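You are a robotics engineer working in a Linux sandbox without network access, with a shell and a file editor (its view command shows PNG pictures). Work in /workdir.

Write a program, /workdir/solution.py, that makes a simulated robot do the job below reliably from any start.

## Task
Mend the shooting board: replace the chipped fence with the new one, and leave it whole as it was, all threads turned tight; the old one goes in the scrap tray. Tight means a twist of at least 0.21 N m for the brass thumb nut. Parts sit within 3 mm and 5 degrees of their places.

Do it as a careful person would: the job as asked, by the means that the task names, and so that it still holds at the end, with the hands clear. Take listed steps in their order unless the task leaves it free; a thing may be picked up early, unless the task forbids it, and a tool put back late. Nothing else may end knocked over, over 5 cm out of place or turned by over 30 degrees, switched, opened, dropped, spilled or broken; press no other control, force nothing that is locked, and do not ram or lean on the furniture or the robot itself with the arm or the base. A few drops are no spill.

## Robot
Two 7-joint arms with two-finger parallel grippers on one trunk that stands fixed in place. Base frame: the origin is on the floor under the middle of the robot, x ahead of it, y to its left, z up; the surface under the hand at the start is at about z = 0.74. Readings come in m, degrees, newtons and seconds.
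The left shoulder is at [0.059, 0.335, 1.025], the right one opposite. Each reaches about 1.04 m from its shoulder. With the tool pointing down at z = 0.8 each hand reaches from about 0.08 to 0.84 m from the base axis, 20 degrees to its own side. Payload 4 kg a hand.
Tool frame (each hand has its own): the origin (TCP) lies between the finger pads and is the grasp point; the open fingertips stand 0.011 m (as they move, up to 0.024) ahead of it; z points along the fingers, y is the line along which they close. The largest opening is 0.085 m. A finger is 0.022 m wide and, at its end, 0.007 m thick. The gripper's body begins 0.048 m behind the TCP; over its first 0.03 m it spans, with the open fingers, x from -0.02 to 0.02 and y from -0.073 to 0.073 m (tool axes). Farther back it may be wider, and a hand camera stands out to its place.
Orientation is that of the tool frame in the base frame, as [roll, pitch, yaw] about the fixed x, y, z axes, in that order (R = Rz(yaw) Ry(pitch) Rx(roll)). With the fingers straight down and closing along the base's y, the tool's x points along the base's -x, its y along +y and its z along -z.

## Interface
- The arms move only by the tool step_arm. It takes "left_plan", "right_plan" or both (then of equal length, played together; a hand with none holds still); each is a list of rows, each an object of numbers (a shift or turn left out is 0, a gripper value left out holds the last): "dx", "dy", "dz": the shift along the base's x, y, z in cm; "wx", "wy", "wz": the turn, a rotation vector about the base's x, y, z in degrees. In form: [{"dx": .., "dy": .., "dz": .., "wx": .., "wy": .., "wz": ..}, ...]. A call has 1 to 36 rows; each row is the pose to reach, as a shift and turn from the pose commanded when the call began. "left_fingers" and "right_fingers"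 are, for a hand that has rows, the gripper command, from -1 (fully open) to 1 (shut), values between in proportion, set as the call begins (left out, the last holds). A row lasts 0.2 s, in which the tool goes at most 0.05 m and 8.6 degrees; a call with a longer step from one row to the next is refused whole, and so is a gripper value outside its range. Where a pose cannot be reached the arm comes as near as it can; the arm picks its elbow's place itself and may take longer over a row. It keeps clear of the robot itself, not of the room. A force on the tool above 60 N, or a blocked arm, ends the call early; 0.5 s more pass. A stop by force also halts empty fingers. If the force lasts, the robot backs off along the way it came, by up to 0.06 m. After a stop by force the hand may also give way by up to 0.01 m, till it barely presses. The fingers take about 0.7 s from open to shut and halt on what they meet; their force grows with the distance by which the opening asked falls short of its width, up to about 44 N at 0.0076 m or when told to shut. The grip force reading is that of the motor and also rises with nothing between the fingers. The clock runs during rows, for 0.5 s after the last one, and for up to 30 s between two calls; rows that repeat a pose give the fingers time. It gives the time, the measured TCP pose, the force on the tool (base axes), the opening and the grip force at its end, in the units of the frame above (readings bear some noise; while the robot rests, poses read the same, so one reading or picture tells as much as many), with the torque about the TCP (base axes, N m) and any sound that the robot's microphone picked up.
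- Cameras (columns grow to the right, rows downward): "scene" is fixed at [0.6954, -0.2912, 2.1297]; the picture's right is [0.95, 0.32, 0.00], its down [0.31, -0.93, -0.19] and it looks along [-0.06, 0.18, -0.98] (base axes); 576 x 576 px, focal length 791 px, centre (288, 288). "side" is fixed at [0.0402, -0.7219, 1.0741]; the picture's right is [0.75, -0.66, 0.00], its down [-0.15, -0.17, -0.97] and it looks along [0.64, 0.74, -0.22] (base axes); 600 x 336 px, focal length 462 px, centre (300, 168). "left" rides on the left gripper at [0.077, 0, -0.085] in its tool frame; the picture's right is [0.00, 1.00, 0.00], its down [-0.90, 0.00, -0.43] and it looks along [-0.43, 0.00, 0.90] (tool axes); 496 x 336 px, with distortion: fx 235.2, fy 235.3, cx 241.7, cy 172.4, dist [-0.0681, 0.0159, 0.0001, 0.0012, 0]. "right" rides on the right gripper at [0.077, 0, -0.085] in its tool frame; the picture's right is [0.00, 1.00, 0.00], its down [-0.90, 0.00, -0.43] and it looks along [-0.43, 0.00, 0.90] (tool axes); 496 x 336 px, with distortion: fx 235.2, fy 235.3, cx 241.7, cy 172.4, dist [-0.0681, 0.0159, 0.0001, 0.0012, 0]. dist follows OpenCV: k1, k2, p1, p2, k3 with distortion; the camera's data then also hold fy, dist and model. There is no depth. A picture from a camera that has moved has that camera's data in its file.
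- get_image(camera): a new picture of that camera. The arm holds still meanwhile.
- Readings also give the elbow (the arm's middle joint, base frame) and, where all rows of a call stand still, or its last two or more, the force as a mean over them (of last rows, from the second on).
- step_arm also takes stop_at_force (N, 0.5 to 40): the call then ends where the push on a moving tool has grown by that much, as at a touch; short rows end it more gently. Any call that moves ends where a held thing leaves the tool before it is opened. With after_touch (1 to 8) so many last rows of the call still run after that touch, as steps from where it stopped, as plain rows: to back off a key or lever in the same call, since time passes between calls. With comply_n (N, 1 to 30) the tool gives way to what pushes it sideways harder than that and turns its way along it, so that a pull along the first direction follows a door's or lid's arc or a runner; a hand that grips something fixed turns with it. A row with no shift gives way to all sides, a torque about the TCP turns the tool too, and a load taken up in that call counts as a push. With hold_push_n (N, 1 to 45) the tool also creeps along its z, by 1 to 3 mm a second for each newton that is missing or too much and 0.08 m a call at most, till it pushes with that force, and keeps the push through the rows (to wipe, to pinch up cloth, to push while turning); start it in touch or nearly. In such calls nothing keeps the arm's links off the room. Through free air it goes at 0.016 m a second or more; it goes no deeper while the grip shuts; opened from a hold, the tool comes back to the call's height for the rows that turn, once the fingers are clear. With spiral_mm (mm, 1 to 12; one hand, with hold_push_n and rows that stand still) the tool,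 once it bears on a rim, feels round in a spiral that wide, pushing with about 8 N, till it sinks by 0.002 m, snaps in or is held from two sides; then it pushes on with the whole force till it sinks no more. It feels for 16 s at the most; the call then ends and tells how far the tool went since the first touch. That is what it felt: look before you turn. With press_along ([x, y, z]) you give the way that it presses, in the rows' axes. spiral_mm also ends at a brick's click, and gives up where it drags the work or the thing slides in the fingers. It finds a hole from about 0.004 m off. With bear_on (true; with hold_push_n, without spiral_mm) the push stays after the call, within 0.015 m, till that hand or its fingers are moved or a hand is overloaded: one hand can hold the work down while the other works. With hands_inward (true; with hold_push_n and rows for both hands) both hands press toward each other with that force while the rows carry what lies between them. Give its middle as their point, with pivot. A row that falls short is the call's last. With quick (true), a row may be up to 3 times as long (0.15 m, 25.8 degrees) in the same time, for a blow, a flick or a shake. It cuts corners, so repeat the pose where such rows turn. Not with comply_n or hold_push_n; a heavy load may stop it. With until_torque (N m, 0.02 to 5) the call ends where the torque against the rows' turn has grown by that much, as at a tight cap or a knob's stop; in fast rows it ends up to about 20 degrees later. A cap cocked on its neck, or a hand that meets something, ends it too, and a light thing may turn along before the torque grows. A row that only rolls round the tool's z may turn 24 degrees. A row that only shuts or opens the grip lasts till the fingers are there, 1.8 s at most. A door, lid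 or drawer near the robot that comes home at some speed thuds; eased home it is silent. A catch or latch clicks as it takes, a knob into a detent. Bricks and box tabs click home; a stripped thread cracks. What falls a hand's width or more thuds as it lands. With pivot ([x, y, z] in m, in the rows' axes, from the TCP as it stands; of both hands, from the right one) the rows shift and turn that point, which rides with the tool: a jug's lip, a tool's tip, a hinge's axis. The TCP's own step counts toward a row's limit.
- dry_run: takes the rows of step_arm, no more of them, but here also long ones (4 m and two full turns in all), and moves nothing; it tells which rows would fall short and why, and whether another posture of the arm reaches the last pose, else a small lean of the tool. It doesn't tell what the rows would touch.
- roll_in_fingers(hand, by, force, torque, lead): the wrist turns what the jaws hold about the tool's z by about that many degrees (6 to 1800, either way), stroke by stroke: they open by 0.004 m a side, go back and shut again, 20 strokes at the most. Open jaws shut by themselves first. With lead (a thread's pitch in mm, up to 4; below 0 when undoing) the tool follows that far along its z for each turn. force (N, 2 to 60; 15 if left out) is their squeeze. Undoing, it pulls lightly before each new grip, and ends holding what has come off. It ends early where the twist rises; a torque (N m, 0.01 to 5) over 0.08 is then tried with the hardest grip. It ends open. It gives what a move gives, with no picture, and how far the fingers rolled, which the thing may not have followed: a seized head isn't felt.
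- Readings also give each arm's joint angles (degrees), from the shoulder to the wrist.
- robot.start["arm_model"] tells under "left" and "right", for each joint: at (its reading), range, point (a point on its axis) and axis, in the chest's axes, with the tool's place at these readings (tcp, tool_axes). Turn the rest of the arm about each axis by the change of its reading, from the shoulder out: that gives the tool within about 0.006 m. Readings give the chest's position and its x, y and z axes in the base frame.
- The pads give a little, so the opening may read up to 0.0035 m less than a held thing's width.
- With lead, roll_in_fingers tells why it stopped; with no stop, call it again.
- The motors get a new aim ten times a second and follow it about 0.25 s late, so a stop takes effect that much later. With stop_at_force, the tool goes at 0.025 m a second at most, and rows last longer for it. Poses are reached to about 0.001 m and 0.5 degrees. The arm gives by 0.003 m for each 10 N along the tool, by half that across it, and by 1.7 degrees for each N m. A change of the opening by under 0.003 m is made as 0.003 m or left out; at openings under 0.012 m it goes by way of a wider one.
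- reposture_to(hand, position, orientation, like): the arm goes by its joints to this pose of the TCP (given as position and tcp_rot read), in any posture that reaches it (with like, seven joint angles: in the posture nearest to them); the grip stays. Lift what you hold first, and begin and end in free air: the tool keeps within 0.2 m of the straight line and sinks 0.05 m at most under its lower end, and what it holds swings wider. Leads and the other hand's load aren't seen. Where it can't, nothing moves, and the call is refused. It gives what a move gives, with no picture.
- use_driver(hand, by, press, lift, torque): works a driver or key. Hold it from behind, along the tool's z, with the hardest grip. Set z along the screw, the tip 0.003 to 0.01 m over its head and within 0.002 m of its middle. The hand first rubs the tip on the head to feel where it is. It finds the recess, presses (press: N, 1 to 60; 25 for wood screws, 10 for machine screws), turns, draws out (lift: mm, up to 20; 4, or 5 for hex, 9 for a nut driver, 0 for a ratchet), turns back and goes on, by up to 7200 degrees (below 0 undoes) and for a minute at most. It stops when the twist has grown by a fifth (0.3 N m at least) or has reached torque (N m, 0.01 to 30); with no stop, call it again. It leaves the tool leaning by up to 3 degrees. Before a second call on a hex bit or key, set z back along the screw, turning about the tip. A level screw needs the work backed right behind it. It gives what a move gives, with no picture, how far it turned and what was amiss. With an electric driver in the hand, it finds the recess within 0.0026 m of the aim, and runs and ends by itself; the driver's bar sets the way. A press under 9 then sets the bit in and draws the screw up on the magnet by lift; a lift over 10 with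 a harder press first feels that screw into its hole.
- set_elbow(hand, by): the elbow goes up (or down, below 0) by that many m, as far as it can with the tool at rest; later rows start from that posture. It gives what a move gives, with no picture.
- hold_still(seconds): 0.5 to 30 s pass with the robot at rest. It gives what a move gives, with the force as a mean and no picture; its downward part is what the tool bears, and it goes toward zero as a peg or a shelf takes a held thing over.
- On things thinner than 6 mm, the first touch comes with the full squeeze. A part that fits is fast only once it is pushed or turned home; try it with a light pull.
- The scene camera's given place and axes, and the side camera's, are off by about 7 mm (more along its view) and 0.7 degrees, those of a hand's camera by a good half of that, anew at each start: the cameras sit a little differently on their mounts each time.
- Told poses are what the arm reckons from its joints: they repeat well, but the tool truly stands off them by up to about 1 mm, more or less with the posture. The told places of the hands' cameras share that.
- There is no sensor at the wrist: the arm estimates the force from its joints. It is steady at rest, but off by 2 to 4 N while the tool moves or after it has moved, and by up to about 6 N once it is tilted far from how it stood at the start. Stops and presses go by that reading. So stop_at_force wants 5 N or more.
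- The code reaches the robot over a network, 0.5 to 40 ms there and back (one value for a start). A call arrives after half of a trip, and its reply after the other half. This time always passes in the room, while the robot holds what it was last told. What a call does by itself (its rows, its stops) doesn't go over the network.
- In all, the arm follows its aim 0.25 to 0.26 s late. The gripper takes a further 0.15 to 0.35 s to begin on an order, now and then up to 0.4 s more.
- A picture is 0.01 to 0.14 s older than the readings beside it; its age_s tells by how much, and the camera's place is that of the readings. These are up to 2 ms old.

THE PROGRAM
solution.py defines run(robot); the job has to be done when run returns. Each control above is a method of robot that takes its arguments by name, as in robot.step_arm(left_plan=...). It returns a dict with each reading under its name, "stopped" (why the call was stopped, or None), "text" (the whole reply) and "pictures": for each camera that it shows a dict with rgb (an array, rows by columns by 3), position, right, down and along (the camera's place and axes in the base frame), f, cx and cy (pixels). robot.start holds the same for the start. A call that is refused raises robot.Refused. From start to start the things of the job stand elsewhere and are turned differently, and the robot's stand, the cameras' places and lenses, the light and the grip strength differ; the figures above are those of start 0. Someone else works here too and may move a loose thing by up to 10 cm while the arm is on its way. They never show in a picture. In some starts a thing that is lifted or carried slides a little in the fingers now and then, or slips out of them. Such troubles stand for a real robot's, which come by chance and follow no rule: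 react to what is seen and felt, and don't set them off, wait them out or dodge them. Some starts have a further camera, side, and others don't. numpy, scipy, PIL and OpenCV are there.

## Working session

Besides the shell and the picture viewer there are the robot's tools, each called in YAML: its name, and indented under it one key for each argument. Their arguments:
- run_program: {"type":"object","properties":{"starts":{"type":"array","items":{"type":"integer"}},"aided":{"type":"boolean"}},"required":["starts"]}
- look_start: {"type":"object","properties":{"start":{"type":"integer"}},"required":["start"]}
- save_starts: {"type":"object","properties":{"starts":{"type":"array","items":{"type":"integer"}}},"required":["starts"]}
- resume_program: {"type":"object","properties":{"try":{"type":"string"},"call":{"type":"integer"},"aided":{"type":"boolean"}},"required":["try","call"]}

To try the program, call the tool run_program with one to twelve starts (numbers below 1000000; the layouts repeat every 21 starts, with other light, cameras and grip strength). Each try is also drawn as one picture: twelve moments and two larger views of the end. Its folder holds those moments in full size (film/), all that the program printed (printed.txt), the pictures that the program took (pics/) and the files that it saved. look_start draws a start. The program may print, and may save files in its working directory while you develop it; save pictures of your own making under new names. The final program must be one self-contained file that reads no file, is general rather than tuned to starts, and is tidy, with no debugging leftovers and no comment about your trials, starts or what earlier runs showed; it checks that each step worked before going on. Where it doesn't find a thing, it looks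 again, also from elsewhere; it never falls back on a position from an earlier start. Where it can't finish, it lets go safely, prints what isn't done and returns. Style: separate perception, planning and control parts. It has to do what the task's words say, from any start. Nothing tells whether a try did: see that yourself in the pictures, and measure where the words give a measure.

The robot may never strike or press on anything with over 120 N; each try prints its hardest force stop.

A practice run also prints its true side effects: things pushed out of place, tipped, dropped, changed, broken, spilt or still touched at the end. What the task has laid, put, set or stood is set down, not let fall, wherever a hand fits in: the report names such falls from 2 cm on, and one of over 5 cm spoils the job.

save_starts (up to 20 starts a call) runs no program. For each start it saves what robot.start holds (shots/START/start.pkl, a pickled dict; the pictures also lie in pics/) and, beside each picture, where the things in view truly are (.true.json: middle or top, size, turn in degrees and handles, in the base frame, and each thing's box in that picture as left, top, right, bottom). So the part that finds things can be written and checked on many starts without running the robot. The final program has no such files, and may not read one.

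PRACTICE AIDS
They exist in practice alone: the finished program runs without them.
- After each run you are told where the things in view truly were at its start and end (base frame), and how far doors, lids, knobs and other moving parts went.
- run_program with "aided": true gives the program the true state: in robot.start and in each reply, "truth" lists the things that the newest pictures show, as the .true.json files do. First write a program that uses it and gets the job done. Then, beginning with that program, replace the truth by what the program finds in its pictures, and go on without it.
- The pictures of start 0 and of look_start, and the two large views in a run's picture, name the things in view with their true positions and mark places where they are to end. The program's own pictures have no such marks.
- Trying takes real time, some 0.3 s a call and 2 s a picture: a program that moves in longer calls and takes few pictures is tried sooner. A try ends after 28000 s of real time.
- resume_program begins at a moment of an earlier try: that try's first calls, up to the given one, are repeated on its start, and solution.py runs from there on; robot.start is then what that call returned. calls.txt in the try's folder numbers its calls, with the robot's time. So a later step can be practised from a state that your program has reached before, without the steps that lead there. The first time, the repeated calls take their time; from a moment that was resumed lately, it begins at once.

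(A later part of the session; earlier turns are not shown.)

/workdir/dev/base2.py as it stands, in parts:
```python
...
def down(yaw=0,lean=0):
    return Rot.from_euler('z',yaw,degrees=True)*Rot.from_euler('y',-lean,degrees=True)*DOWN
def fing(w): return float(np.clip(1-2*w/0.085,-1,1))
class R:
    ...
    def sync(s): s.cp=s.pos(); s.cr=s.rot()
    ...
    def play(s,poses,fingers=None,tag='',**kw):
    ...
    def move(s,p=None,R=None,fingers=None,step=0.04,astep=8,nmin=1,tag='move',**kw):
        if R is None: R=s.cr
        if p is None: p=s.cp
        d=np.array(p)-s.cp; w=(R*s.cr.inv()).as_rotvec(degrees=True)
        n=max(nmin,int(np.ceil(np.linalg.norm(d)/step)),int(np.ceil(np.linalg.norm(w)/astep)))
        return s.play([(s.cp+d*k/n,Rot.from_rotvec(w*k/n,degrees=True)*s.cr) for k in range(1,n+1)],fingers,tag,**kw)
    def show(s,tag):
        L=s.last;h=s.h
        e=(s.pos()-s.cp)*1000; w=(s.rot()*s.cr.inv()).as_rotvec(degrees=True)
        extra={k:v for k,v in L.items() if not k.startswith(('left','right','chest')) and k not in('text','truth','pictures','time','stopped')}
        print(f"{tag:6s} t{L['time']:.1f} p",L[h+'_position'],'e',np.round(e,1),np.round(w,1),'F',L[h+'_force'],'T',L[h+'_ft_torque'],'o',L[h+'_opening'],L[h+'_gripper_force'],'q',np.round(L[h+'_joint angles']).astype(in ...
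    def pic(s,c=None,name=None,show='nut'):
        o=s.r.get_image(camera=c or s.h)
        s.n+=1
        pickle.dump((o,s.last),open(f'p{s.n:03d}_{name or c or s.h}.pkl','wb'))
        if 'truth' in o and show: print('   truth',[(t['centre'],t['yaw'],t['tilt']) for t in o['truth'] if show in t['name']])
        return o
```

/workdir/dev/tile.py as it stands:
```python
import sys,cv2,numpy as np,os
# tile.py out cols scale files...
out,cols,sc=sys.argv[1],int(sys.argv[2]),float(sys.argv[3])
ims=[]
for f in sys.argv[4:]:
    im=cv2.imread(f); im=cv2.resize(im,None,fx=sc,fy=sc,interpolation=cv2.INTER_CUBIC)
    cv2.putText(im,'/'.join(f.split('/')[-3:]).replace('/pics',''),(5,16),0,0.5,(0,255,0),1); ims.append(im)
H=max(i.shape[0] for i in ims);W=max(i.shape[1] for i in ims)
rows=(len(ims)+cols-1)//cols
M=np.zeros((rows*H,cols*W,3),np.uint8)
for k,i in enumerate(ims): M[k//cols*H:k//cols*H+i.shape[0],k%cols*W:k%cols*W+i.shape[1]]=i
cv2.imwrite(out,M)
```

run_program:
  starts: [3]
  aided: true

```text
start 3: the program ran to its end; ended at 201 s after 120 calls; force stops 0; side effects: shoot nut1 is still touched; picture: runs/006_start3/film.png
truly, at the start (base frame, m): new fence middle [0.747, -0.285, 0.752], turned -112.0 degrees; clamping bar middle [0.72, -0.085, 0.803], turned -90.0 degrees; brass thumb nut middle [0.67, -0.085, 0.818], turned -90.0 degrees; brass thumb nut middle [0.77, -0.085, 0.818], turned -90.0 degrees; chipped fence middle [0.72, -0.085, 0.784], turned -90.0 degrees; scrap tray top [0.695, 0.247, 0.746], turned -90.0 degrees; shooting board middle [0.69, -0.015, 0.781], turned -90.0 degrees; scrap tray middle [0.695, 0.247, 0.756], turned -90.0 degrees
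truly, at the end (base frame, m): new fence middle [0.747, -0.285, 0.752], turned -112.0 degrees; clamping bar middle [0.72, -0.085, 0.803], turned -90.0 degrees; brass thumb nut middle [0.67, -0.085, 0.818], turned -90.0 degrees; brass thumb nut middle [0.621, -0.084, 0.866], turned 96.0 degrees; chipped fence middle [0.72, -0.085, 0.784], turned -90.0 degrees; scrap tray top [0.695, 0.247, 0.746], turned -90.0 degrees; shooting board middle [0.69, -0.015, 0.781], turned -90.0 degrees; scrap tray middle [0.695, 0.247, 0.756], turned -90.0 degrees; shooting board leaflet middle [0.971, 0.07, 0.873], turned -89.0 degrees
.2  0.3] [-0.1  0.2 -0.1] F [1.4, 0.6, -1.1] T [-0.14, 0.41, -0.09] o 0.0396 0.0 q [ 37  76  75  27 -60  85 -46]  
grip   t176.2 p [0.767, -0.0828, 0.8459] e [ 0.4 -0.2  0.7] [-0.1  0.2 -0.1] F [0.5, 0.9, 0.8] T [-0.14, 0.3, -0.03] o 0.03 33.0 q [ 37  76  75  27 -60  85 -46]  
turn   t179.5 p [0.769, -0.0894, 0.8464] e [ 0.1 -0.4  0.8] [ 0.1  0.2 -0.1] F [0.7, 0.7, -0.6] T [-0.05, 0.25, 0.04] o 0.03 32.4 q [ 23  72  52  27 -63  86  73]  
   truth [([0.67, -0.085, 0.818], -90.0, 0), ([0.77, -0.085, 0.826], -48.0, 0)]
open   t180.7 p [0.769, -0.0893, 0.8465] e [ 0.1 -0.3  0.9] [ 0.1  0.2 -0.1] F [0.0, 1.1, -0.9] T [-0.03, 0.14, 0.01] o 0.0399 0.0 q [ 23  72  52  27 -63  86  73]  
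back   t183.4 p [0.7671, -0.0838, 0.8456] e [ 0.5 -1.2  0. ] [-0.1 -0.1 -0.3] F [0.7, -0.6, 0.3] T [0.0, 0.17, -0.22] o 0.0399 0.0 q [ 37  76  75  28 -60  85 -45]  
grip   t184.5 p [0.7665, -0.0828, 0.8459] e [-0.1 -0.2  0.3] [-0.1 -0.   0.1] F [1.2, 0.9, -0.6] T [-0.22, 0.19, -0.1] o 0.0287 32.7 q [ 37  76  75  28 -60  85 -45]  
turn   t187.8 p [0.7691, -0.09, 0.8468] e [ 0.2 -1.   0.8] [-0.5  0.   0.1] F [0.3, -2.6, -0.7] T [0.13, 0.28, 0.0] o 0.0287 32.5 q [ 23  72  54  27 -64  86  73]  
   truth [([0.67, -0.085, 0.818], -90.0, 0), ([0.77, -0.085, 0.827], 60.0, 1)]
open   t188.9 p [0.7691, -0.0889, 0.8469] e [0.2 0.1 0.9] [ 0.2 -0.1  0.1] F [0.3, -0.2, -0.1] T [0.18, 0.13, -0.13] o 0.0403 0.0 q [ 23  72  53  28 -64  86  74]  
back   t191.7 p [0.7666, -0.0838, 0.8469] e [-0.  -1.2  0.9] [-0.   0.  -0.2] F [1.2, 0.8, -0.5] T [-0.19, 0.19, -0.09] o 0.0403 0.0 q [ 37  76  77  28 -61  86 -45]  
grip   t192.8 p [0.7662, -0.0828, 0.8466] e [-0.4 -0.2  0.6] [-0.   0.  -0.2] F [-0.5, 0.2, -0.9] T [-0.18, -0.06, -0.03] o 0.0297 32.4 q [ 37  76  77  28 -61  85 -45]  
turn   t196.1 p [0.7688, -0.0898, 0.8466] e [-0.1 -0.8  0.2] [-0.1 -0.2 -0. ] F [0.5, -0.1, 0.6] T [-0.02, 0.29, -0.14] o 0.0297 32.7 q [ 24  73  57  28 -67  86  74]  
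   truth [([0.67, -0.085, 0.818], -90.0, 0), ([0.77, -0.085, 0.826], 171.0, 0)]
lift   t198.0 p [0.7693, -0.0889, 0.8669] e [0.4 0.1 0.5] [-0.1 -0.2 -0.2] F [0.0, -0.5, -1.6] T [0.24, 0.03, -0.25] o 0.0297 33.0 q [ 23  72  56  25 -67  89  72]  
   truth [([0.67, -0.085, 0.818], -90.0, 0), ([0.77, -0.084, 0.846], 170.0, 0)]
move   t200.6 p [0.6165, -0.0849, 0.8871] e [0.6 0.1 1.6] [-0.1 -0.1 -0.1] F [0.3, 1.5, -1.0] T [-0.03, 0.07, 0.13] o 0.0297 32.7 q [ 64  61  79  84 -63  69  16]  
   truth [([0.67, -0.085, 0.818], -90.0, 0), ([0.621, -0.084, 0.866], 96.0, 0)]
```

```bash
cd /workdir; cat > dev/log.sh <<'E'
d=${1:-$(ls -d /workdir/runs/* | tail -1)}
cat $d/printed.txt | awk '/^   truth/{printf " %s\n", substr($0,10,100); next}{printf "\n%s", $0}' | grep -v '^$' | sed 's/  */ /g' | cut -c1-${2:-280}
E
bash dev/log.sh | sed 's/(\[0.67, -0.085, 0.818\], -90.0, 0), //' | awk 'NR<16 || /turn|lift/ || NR>80'
```

```text
move t1.9 p [0.4494, 0.3002, 1.0003] e [-0.6 0.2 0.3] [-0.1 -0.1 -0. ] F [1.5, -1.7, -1.2] T [0.32, 0.27, 0.12] o 0.0851 0.0 q [-10 15 -18 99 5 67 171] 
move t4.8 p [0.62, -0.0849, 0.9497] e [ 0. 0.1 -0.3] [-0.1 0.2 -0. ] F [-0.4, 0.4, -0.5] T [-0.13, 0.05, 0.07] o 0.0422 0.2 q [ 9 51 -39 53 30 84 51] 
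move t7.7 p [0.6403, -0.0852, 0.9001] e [ 0.3 -0.2 0.1] [-0.2 0.2 0. ] F [0.6, 1.0, -0.1] T [-0.3, 0.13, -0.01] o 0.0422 0.1 q [ 15 53 -19 53 16 77 -31] [([0.77, -0.085, 0.818], -90.0, 0)]
move t9.3 p [0.7669, -0.0822, 0.8658] e [0.3 0.4 0.3] [0.1 0.3 0.1] F [0.7, 1.2, -0.3] T [-0.28, 0.1, -0.08] o 0.0422 0.1 q [ 23 69 -6 22 19 81 -62] [([0.77, -0.085, 0.818], -90.0, 0)]
move t10.4 p [0.767, -0.0828, 0.8376] e [ 0.4 -0.2 -0.4] [-0. 0.1 0.1] F [0.0, 0.5, 0.4] T [-0.09, -0.04, 0.04] o 0.0422 0.1 q [ 23 70 -6 27 19 77 -64] [([0.77, -0.085, 0.818], -90.0, 0)]
grip t11.8 p [0.7669, -0.0828, 0.8381] e [ 0.3 -0.2 0.1] [-0. 0.1 0.1] F [-1.8, -0.1, 1.1] T [-0.1, -0.14, 0.05] o 0.0297 32.8 q [ 23 70 -6 27 19 77 -64] 
turn t15.1 p [0.7689, -0.0898, 0.8383] e [ 0. -0.8 -0. ] [-0.1 -0.2 -0.1] F [1.7, 0.6, -1.5] T [0.06, 0.08, 0.05] o 0.0297 32.8 q [ 6 72 -38 27 24 77 54] [([0.77, -0.085, 0.819], 20.0, 0)]
open t16.2 p [0.7689, -0.0898, 0.8383] e [ 0. -0.8 -0. ] [-0.1 -0.2 -0.1] F [0.4, 0.7, -1.2] T [-0.01, 0.02, 0.02] o 0.0399 0.0 q [ 6 72 -38 27 24 77 54] 
back t18.8 p [0.7662, -0.0829, 0.8376] e [-0.4 -0.3 -0.7] [-0.2 0.1 0.2] F [-0.4, -0.5, -1.3] T [-0.08, -0.18, 0.06] o 0.0399 0.1 q [ 34 72 48 29 -33 78 -50] 
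grip t20.1 p [0.7662, -0.0827, 0.8374] e [-0.4 -0.1 -0.9] [-0.1 0.1 0.2] F [-0.5, 0.0, -1.5] T [-0.14, -0.12, 0.01] o 0.03 32.7 q [ 34 72 47 29 -33 78 -50] 
turn t24.1 p [0.769, -0.0903, 0.8378] e [ 0.1 -1.3 -0.9] [-0.1 -0.1 0.1] F [-1.3, -2.2, -1.5] T [0.1, -0.09, -0.06] o 0.03 32.7 q [ 17 69 16 28 -29 78 68] [([0.77, -0.085, 0.819], 130.0, 0)]
open t26.0 p [0.7682, -0.0895, 0.8369] e [-0.7 -0.5 -1.8] [-0.1 0. 0. ] F [-0.4, 0.0, 0.2] T [-0.03, -0.08, 0.03] o 0.0399 0.0 q [ 17 69 16 28 -29 78 67] 
back t28.7 p [0.7665, -0.0825, 0.8384] e [-0.1 0.1 -0.3] [-0. 0.1 -0.2] F [-0.6, 0.3, -0.9] T [-0.15, -0.01, -0.05] o 0.0399 0.1 q [ 34 72 48 28 -34 79 -50] 
grip t29.8 p [0.7667, -0.0828, 0.8384] e [ 0.1 -0.2 -0.3] [-0.1 0.1 -0.1] F [-0.8, 1.2, -0.2] T [-0.3, -0.07, 0.01] o 0.0287 33.0 q [ 34 72 48 28 -34 79 -50] 
turn t33.1 p [0.7691, -0.0896, 0.8385] e [ 0.2 -0.6 -0.6] [-0.1 -0.2 -0.1] F [1.1, -0.2, -1.1] T [-0.09, -0.04, 0.05] o 0.0287 33.1 q [ 17 69 16 28 -29 78 67] [([0.77, -0.085, 0.82], -120.0, 0)]
turn t42.3 p [0.7689, -0.0898, 0.8388] e [ 0. -0.8 -0.7] [-0.3 -0.1 -0.2] F [-1.7, -2.2, -1.8] T [-0.06, -0.18, -0.06] o 0.0297 32.7 q [ 18 70 21 28 -34 79 68] [([0.77, -0.085, 0.82], -10.0, 0)]
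turn t52.1 p [0.7691, -0.0895, 0.8402] e [ 0.2 -0.5 0.3] [-0.2 -0. -0. ] F [2.3, -0.9, -1.1] T [0.33, 0.14, 0.16] o 0.03 32.2 q [ 18 70 24 27 -36 79 69] [([0.77, -0.085, 0.82], 100.0, 0)]
turn t60.4 p [0.7688, -0.0901, 0.8404] e [-0.1 -1.1 0.2] [-0.3 0.1 0. ] F [-0.1, -3.2, -0.7] T [0.04, 0.01, 0.0] o 0.0287 32.8 q [ 18 70 26 27 -38 80 69] [([0.77, -0.085, 0.821], -150.0, 0)]
turn t69.2 p [0.7689, -0.0902, 0.8409] e [ 0. -1.2 0.3] [ 0.1 -0. 0. ] F [-1.0, -0.8, -0.5] T [-0.16, 0.27, -0.08] o 0.0297 32.9 q [ 19 70 28 28 -40 80 70] [([0.77, -0.085, 0.821], -40.0, 0)]
turn t77.8 p [0.7689, -0.0898, 0.8409] e [ 0. -0.8 -0.1] [-0.1 -0.1 -0.1] F [-0.2, -0.2, -1.5] T [-0.02, -0.1, 0.06] o 0.03 32.9 q [ 19 70 29 28 -41 80 70] [([0.77, -0.085, 0.821], 70.0, 0)]
turn t86.1 p [0.7691, -0.09, 0.8415] e [ 0.2 -1. 0.1] [-0.1 0.1 0. ] F [-3.8, -1.9, 0.3] T [0.04, -0.12, -0.07] o 0.0287 32.9 q [ 19 70 31 27 -43 81 70] [([0.77, -0.085, 0.822], -180.0, 0)]
turn t94.6 p [0.769, -0.0898, 0.842] e [ 0.1 -0.8 0.2] [0. 0.1 0.1] F [-0.7, -1.4, -0.9] T [-0.01, -0.15, -0.06] o 0.0297 32.7 q [ 20 70 33 27 -45 81 71] [([0.77, -0.085, 0.822], -70.0, 0)]
turn t102.9 p [0.7689, -0.0903, 0.8421] e [ 0. -1.3 -0.1] [-0.4 0.1 0. ] F [-0.4, -2.6, -1.4] T [0.03, -0.04, 0.17] o 0.03 33.0 q [ 20 71 35 27 -46 82 71] [([0.77, -0.085, 0.823], 40.0, 0)]
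turn t111.6 p [0.769, -0.0899, 0.8426] e [ 0.1 -0.9 0.1] [-0.1 -0.1 0.1] F [-1.0, 0.0, -1.7] T [0.09, -0.1, 0.08] o 0.029 32.8 q [ 21 71 38 27 -50 82 72] [([0.77, -0.085, 0.823], 150.0, 0)]
turn t120.1 p [0.769, -0.09, 0.8439] e [ 0.1 -1. 1. ] [-0.3 -0. -0.1] F [-2.1, -1.1, -0.9] T [0.04, 0.02, -0.06] o 0.0297 33.0 q [ 21 71 38 27 -50 82 71] [([0.77, -0.085, 0.823], -99.0, 0)]
turn t128.4 p [0.7691, -0.0896, 0.8443] e [ 0.2 -0.6 1. ] [-0.1 0. -0.1] F [0.8, 0.5, -0.3] T [0.0, 0.03, 0.07] o 0.03 32.4 q [ 21 71 40 27 -52 83 72] [([0.77, -0.085, 0.824], 11.0, 0)]
turn t136.7 p [0.769, -0.0898, 0.8443] e [ 0.1 -0.8 0.6] [-0.1 0.1 -0.1] F [0.9, -0.4, -0.4] T [-0.21, 0.04, -0.21] o 0.029 32.5 q [ 21 71 42 27 -53 84 72] [([0.77, -0.085, 0.824], 121.0, 0)]
turn t145.0 p [0.7689, -0.09, 0.8444] e [ 0. -1. 0.3] [-0.2 0.1 0.2] F [-0.5, -2.4, 0.5] T [-0.24, 0.19, -0.15] o 0.0297 32.8 q [ 22 71 45 27 -56 84 72] [([0.77, -0.085, 0.825], -129.0, 0)]
turn t153.6 p [0.7689, -0.0897, 0.8448] e [ 0. -0.7 0.4] [-0.1 0. 0.1] F [0.7, -0.1, -0.2] T [-0.07, 0.24, -0.2] o 0.03 32.8 q [ 22 72 48 27 -59 85 73] [([0.77, -0.085, 0.825], -19.0, 0)]
turn t162.4 p [0.7692, -0.0901, 0.845] e [ 0.3 -1.1 0.2] [-0.1 0. 0. ] F [1.9, -1.2, -0.6] T [-0.17, 0.07, -0.17] o 0.029 32.6 q [ 22 72 49 27 -60 85 73] [([0.77, -0.085, 0.825], 91.0, 0)]
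turn t170.9 p [0.769, -0.0904, 0.8455] e [ 0.1 -1.4 0.3] [-0.4 0. 0.2] F [-0.6, -2.5, -0.7] T [0.07, 0.06, 0.13] o 0.0297 32.4 q [ 23 72 50 27 -61 85 73] [([0.77, -0.085, 0.826], -158.0, 0)]
back t175.1 p [0.7671, -0.0828, 0.8455] e [ 0.5 -0.2 0.3] [-0.1 0.2 -0.1] F [1.4, 0.6, -1.1] T [-0.14, 0.41, -0.09] o 0.0396 0.0 q [ 37 76 75 27 -60 85 -46] 
grip t176.2 p [0.767, -0.0828, 0.8459] e [ 0.4 -0.2 0.7] [-0.1 0.2 -0.1] F [0.5, 0.9, 0.8] T [-0.14, 0.3, -0.03] o 0.03 33.0 q [ 37 76 75 27 -60 85 -46] 
turn t179.5 p [0.769, -0.0894, 0.8464] e [ 0.1 -0.4 0.8] [ 0.1 0.2 -0.1] F [0.7, 0.7, -0.6] T [-0.05, 0.25, 0.04] o 0.03 32.4 q [ 23 72 52 27 -63 86 73] [([0.77, -0.085, 0.826], -48.0, 0)]
open t180.7 p [0.769, -0.0893, 0.8465] e [ 0.1 -0.3 0.9] [ 0.1 0.2 -0.1] F [0.0, 1.1, -0.9] T [-0.03, 0.14, 0.01] o 0.0399 0.0 q [ 23 72 52 27 -63 86 73] 
back t183.4 p [0.7671, -0.0838, 0.8456] e [ 0.5 -1.2 0. ] [-0.1 -0.1 -0.3] F [0.7, -0.6, 0.3] T [0.0, 0.17, -0.22] o 0.0399 0.0 q [ 37 76 75 28 -60 85 -45] 
grip t184.5 p [0.7665, -0.0828, 0.8459] e [-0.1 -0.2 0.3] [-0.1 -0. 0.1] F [1.2, 0.9, -0.6] T [-0.22, 0.19, -0.1] o 0.0287 32.7 q [ 37 76 75 28 -60 85 -45] 
turn t187.8 p [0.7691, -0.09, 0.8468] e [ 0.2 -1. 0.8] [-0.5 0. 0.1] F [0.3, -2.6, -0.7] T [0.13, 0.28, 0.0] o 0.0287 32.5 q [ 23 72 54 27 -64 86 73] [([0.77, -0.085, 0.827], 60.0, 1)]
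open t188.9 p [0.7691, -0.0889, 0.8469] e [0.2 0.1 0.9] [ 0.2 -0.1 0.1] F [0.3, -0.2, -0.1] T [0.18, 0.13, -0.13] o 0.0403 0.0 q [ 23 72 53 28 -64 86 74] 
back t191.7 p [0.7666, -0.0838, 0.8469] e [-0. -1.2 0.9] [-0. 0. -0.2] F [1.2, 0.8, -0.5] T [-0.19, 0.19, -0.09] o 0.0403 0.0 q [ 37 76 77 28 -61 86 -45] 
grip t192.8 p [0.7662, -0.0828, 0.8466] e [-0.4 -0.2 0.6] [-0. 0. -0.2] F [-0.5, 0.2, -0.9] T [-0.18, -0.06, -0.03] o 0.0297 32.4 q [ 37 76 77 28 -61 85 -45] 
turn t196.1 p [0.7688, -0.0898, 0.8466] e [-0.1 -0.8 0.2] [-0.1 -0.2 -0. ] F [0.5, -0.1, 0.6] T [-0.02, 0.29, -0.14] o 0.0297 32.7 q [ 24 73 57 28 -67 86 74] [([0.77, -0.085, 0.826], 171.0, 0)]
lift t198.0 p [0.7693, -0.0889, 0.8669] e [0.4 0.1 0.5] [-0.1 -0.2 -0.2] F [0.0, -0.5, -1.6] T [0.24, 0.03, -0.25] o 0.0297 33.0 q [ 23 72 56 25 -67 89 72] [([0.77, -0.084, 0.846], 170.0, 0)]
move t200.6 p [0.6165, -0.0849, 0.8871] e [0.6 0.1 1.6] [-0.1 -0.1 -0.1] F [0.3, 1.5, -1.0] T [-0.03, 0.07, 0.13] o 0.0297 32.7 q [ 64 61 79 84 -63 69 16] [([0.621, -0.084, 0.866], 96.0, 0)]
```

```bash
cd /workdir/runs/006_start3/pics; F=($(ls *_right.png)); python3 /workdir/dev/tile.py /workdir/out/a.png 2 2 ${F[1]} ${F[3]} ${F[-2]} ${F[-1]}; echo ${F[@]}
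```

```text
000_right.png 005_right.png 007_right.png 009_right.png 013_right.png 019_right.png 025_right.png 032_right.png 038_right.png 045_right.png 051_right.png 057_right.png 064_right.png 070_right.png 076_right.png 083_right.png 089_right.png 095_right.png 101_right.png 107_right.png 113_right.png 119_right.png 124_right.png 130_right.png 136_right.png 142_right.png 144_right.png 146_right.png
```

View /workdir/out/a.png

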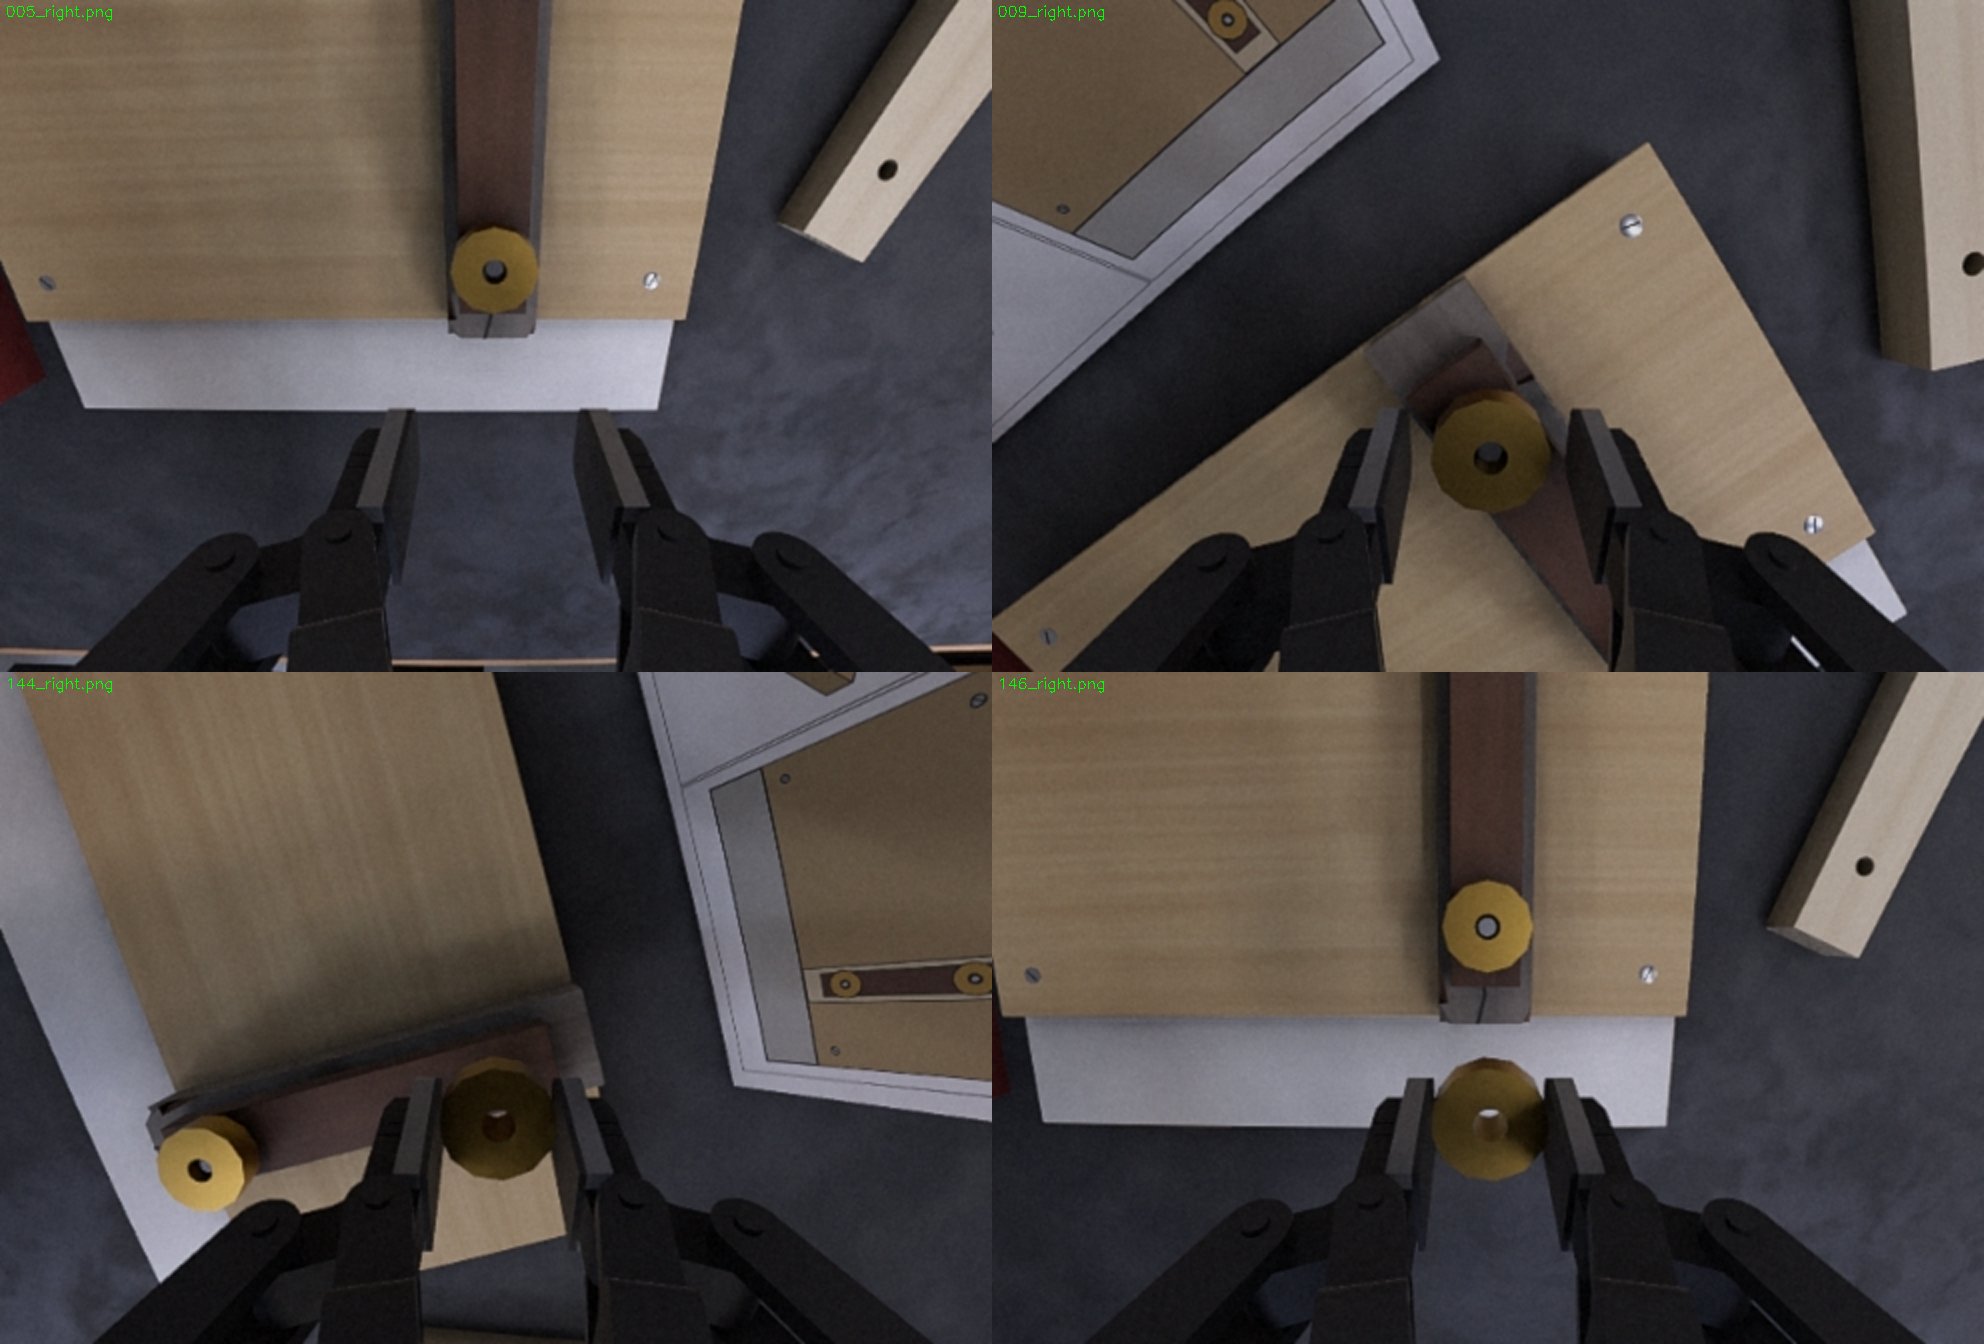

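```bash
cd /workdir; cat dev/base2.py > dev/base3.py; cat >> dev/base3.py <<'E'
PITCH=0.00125
def tcp(G,R,d): return np.array(G)-R.apply([0,0,d])
def arc(r,G,a0,a1,z0,z1,lean,step):
    n=int(np.ceil(abs(a1-a0)/step)); out=[]
    for k in range(1,n+1):
        R=down(a0+(a1-a0)*k/n,lean); out.append((tcp([G[0],G[1],z0+(z1-z0)*k/n],R,0.016),R))
    return out
def go(r,G,yaw,lean,d=0.016,**kw):
    R=down(yaw,lean); return r.move(tcp(G,R,d),R,**kw)
E
cat dev/base3.py > solution.py; cat >> solution.py <<'E'
def run(robot):
    x,y=0.72,-0.085
    r=R(robot)
    r.last=robot.set_elbow(hand='right',by=0.2); r.sync(); r.show('elbow')
    go(r,[0.50,-0.05,0.83],-180,-15)
    go(r,[0.50,-0.05,0.76],-180,-15); r.pic()
    go(r,[0.50,-0.05,0.745],-180,-15,stop_at_force=6,step=0.004)
    r.move(fingers=fing(0.045),tag='open'); r.pic()
    go(r,[0.50,-0.05,0.80],-180,-15); r.pic()
    go(r,[0.50,-0.05,0.87],-180,-15); r.pic()
    G=[x-0.05,y]; az=np.degrees(np.arctan2(y+0.335,G[0]-0.06))-180; lean=0; H=120
    go(r,G+[0.87],-180,0); r.pic()
    go(r,G+[0.87],az-H,0); r.pic()
    z=0.821
    go(r,G+[z],az-H,0,step=0.01); r.pic()
    for i in range(10):
        r.move(fingers=1,nmin=1,tag='grip')
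        z1=z+PITCH*2*H/360
        Rs=arc(r,G,az-H,az+H,z,z1,lean,8)
        r.play(Rs,tag='turn'); z=z1
        r.pic()
        if i>=9: break
        r.move(fingers=fing(0.040),tag='open')
        r.play(arc(r,G,az+H,az-H,z,z,lean,22),tag='back',quick=True)
    r.move(r.cp+[0,0,0.02],step=0.003,stop_at_force=10,tag='lift'); r.pic()
    go(r,G+[0.86],-180,0)
    go(r,[0.50,-0.13,0.83],-180,0); r.pic()
    go(r,[0.50,-0.13,0.76],-180,0)
    go(r,[0.50,-0.13,0.745],-180,0,stop_at_force=6,step=0.004)
    r.move(fingers=fing(0.045),tag='open'); r.pic()
    go(r,[0.50,-0.13,0.80],-180,0); r.pic()
    go(r,[0.50,-0.13,0.87],-180,0); r.pic()
    go(r,[x-0.05,y,0.88],-180,-8); r.pic()
    go(r,[x,y,0.86],-180,-8); r.pic()
    go(r,[x,y,0.8075],-180,-8,step=0.015); r.pic(show='bar')
    r.move(fingers=1,nmin=1,tag='grip'); r.pic(show='bar')
    r.move(r.cp+[0,0,0.04],step=0.004,stop_at_force=12,tag='lift'); r.pic(show='bar')
    r.move(r.cp+[0,0.04,0]); r.pic(show='bar')
    go(r,[0.48,-0.22,0.85],-180,-8); r.pic(show='bar')
    go(r,[0.48,-0.22,0.76],-180,-8)
    go(r,[0.48,-0.22,0.745],-180,-8,stop_at_force=6,step=0.004)
    r.move(fingers=fing(0.06),tag='open'); r.pic(show='bar')
    go(r,[0.48,-0.22,0.81],-180,-8); r.pic(show='bar')
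    go(r,[0.48,-0.22,0.88],-180,-8); r.pic(show='bar')
    go(r,[x,y,0.86],-180,-8); r.pic()
    go(r,[x,y,0.787],-180,-8,step=0.015); r.pic(show='chip')
    r.move(fingers=1,nmin=1,tag='grip'); r.pic(show='chip')
    r.move(r.cp+[0,0,0.065],step=0.004,stop_at_force=12,tag='lift'); r.pic(show='chip')
    r.move(r.cp+[0,0.04,0]); r.pic(show='chip')
    go(r,[0.47,0.06,0.85],-180,-8); r.pic(show='chip')
    go(r,[0.47,0.06,0.765],-180,-8)
    go(r,[0.47,0.06,0.745],-180,-8,stop_at_force=6,step=0.004)
    r.move(fingers=fing(0.06),tag='open'); r.pic(show='chip')
    go(r,[0.47,0.06,0.81],-180,-8); r.pic(show='chip')
    go(r,[0.47,0.06,0.88],-180,-8); r.pic(show='chip')
    go(r,[x,y,0.86],-180,-8); r.pic()
    go(r,[x,y,0.83],-180,-8); r.pic()
    go(r,[x-0.08,y,0.86],-180,-8); r.pic()
    go(r,[0.745,-0.285,0.86],-202,-8); r.pic(); r.pic('scene'); r.pic('side')
E
```

```text
(no output)
```

resume_program:
  try: "runs/006_start3"
  call: 120
  aided: true

```text
start 3: the program ran to its end; ended at 409 s after 130 calls; force stops 0; side effects: none; picture: runs/007_start3/film.png
truly, at the start (base frame, m): new fence middle [0.747, -0.285, 0.752], turned -112.0 degrees; clamping bar middle [0.72, -0.085, 0.803], turned -90.0 degrees; brass thumb nut middle [0.67, -0.085, 0.818], turned -90.0 degrees; brass thumb nut middle [0.77, -0.085, 0.818], turned -90.0 degrees; chipped fence middle [0.72, -0.085, 0.784], turned -90.0 degrees; scrap tray top [0.695, 0.247, 0.746], turned -90.0 degrees; shooting board middle [0.69, -0.015, 0.781], turned -90.0 degrees; scrap tray middle [0.695, 0.247, 0.756], turned -90.0 degrees
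truly, at the end (base frame, m): new fence middle [0.747, -0.285, 0.752], turned -112.0 degrees; clamping bar middle [0.48, -0.22, 0.747], turned -90.0 degrees; brass thumb nut middle [0.5, -0.13, 0.748], turned 13.0 degrees; brass thumb nut middle [0.5, -0.049, 0.748], turned 96.0 degrees; chipped fence middle [0.47, 0.06, 0.752], turned -90.0 degrees; scrap tray top [0.695, 0.247, 0.746], turned -90.0 degrees; shooting board middle [0.69, -0.015, 0.781], turned -90.0 degrees; scrap tray middle [0.695, 0.247, 0.756], turned -90.0 degrees; shooting board leaflet middle [0.971, 0.07, 0.873], turned -89.0 degrees
1.2] T [-0.15, 0.26, -0.2] o 0.038 32.7 q [ 80  55  66  85 -49  66  -9]  
   truth [([0.47, 0.059, 0.848], -90.0, 0)]
move   t395.5 p [0.4686, 0.06, 0.7811] e [0.8 0.  0.3] [-0.1 -0.1 -0.1] F [0.5, 1.4, -0.8] T [-0.12, 0.03, -0.1] o 0.038 32.9 q [ 78  61  61  88 -56  57  -6]  
move   t397.2 p [0.4681, 0.0598, 0.7708] e [ 0.3 -0.2 10. ] [-0.1 -0.1 -0. ] F [-0.2, 0.3, -0.1] T [-0.23, -0.1, -0.13] o 0.038 32.6 q [ 78  62  60  89 -57  56  -5] stopped in row 6 (right hand): the force on the tool changed by as much as was asked; the commanded pose now lies on the row's line, as far along as the tool got {'stopped in row 6 (right hand)': "the force on the tool changed by as much as was asked; the commanded pose now lies on the row's line, as far along as the tool got"}
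open   t398.5 p [0.4681, 0.0598, 0.7708] e [0. 0. 0.] [0. 0. 0.] F [-0.2, 0.8, -0.2] T [-0.28, -0.03, -0.14] o 0.0601 0.0 q [ 78  62  60  89 -57  56  -5]  
   truth [([0.47, 0.06, 0.752], -90.0, 0)]
move   t399.4 p [0.4675, 0.0594, 0.8258] e [-0.3 -0.6 -0. ] [-0.1 -0.1 -0. ] F [-0.1, 0.8, -1.1] T [-0.1, -0.03, 0.04] o 0.0601 0.1 q [ 79  57  62  87 -51  61  -8]  
   truth [([0.47, 0.06, 0.752], -90.0, 0)]
move   t400.5 p [0.4676, 0.0596, 0.8964] e [-0.2 -0.4  0.6] [-0.1 -0.1 -0.1] F [0.0, 0.2, -1.7] T [-0.04, 0.08, 0.07] o 0.0601 0.1 q [ 80  52  68  83 -47  69 -11]  
   truth [([0.47, 0.06, 0.752], -90.0, 0)]
move   t403.4 p [0.7173, -0.0838, 0.8768] e [-0.5  1.2  1. ] [-0.1  0.  -0. ] F [1.3, -0.1, 0.2] T [0.07, 0.25, 0.14] o 0.0601 0.1 q [ 40  65  60  46 -51  80  -1]  
   truth [([0.5, -0.13, 0.748], 13.0, 0), ([0.5, -0.049, 0.748], 96.0, 0)]
move   t404.9 p [0.7182, -0.0848, 0.8465] e [0.4 0.2 0.7] [-0.1  0.  -0. ] F [-0.1, 0.8, 0.0] T [-0.26, 0.09, -0.01] o 0.0601 0.0 q [ 40  66  58  49 -52  76   0]  
   truth [([0.5, -0.13, 0.748], 13.0, 0), ([0.5, -0.049, 0.748], 96.0, 0)]
move   t406.2 p [0.6374, -0.0849, 0.8762] e [-0.4  0.1  0.4] [-0.1 -0.1 -0. ] F [0.0, 1.4, -1.4] T [-0.2, -0.22, -0.1] o 0.0601 0.0 q [ 52  57  62  71 -50  71   6]  
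   truth [([0.5, -0.13, 0.748], 13.0, 0), ([0.5, -0.049, 0.748], 96.0, 0)]
move   t408.8 p [0.7429, -0.2826, 0.8766] e [-0.   1.6  0.8] [-0.1 -0.1  0.1] F [-1.3, 1.3, 0.0] T [-0.03, 0.1, -0.01] o 0.0601 0.0 q [ 26  64  62  53 -52  78  -3]  
   truth [([0.5, -0.13, 0.748], 13.0, 0), ([0.5, -0.049, 0.748], 96.0, 0)]
   truth [([0.5, -0.13, 0.748], 13.0, 0), ([0.5, -0.049, 0.748], 96.0, 0)]
   truth [([0.5, -0.13, 0.748], 13.0, 0), ([0.5, -0.049, 0.748], 96.0, 0)]
```

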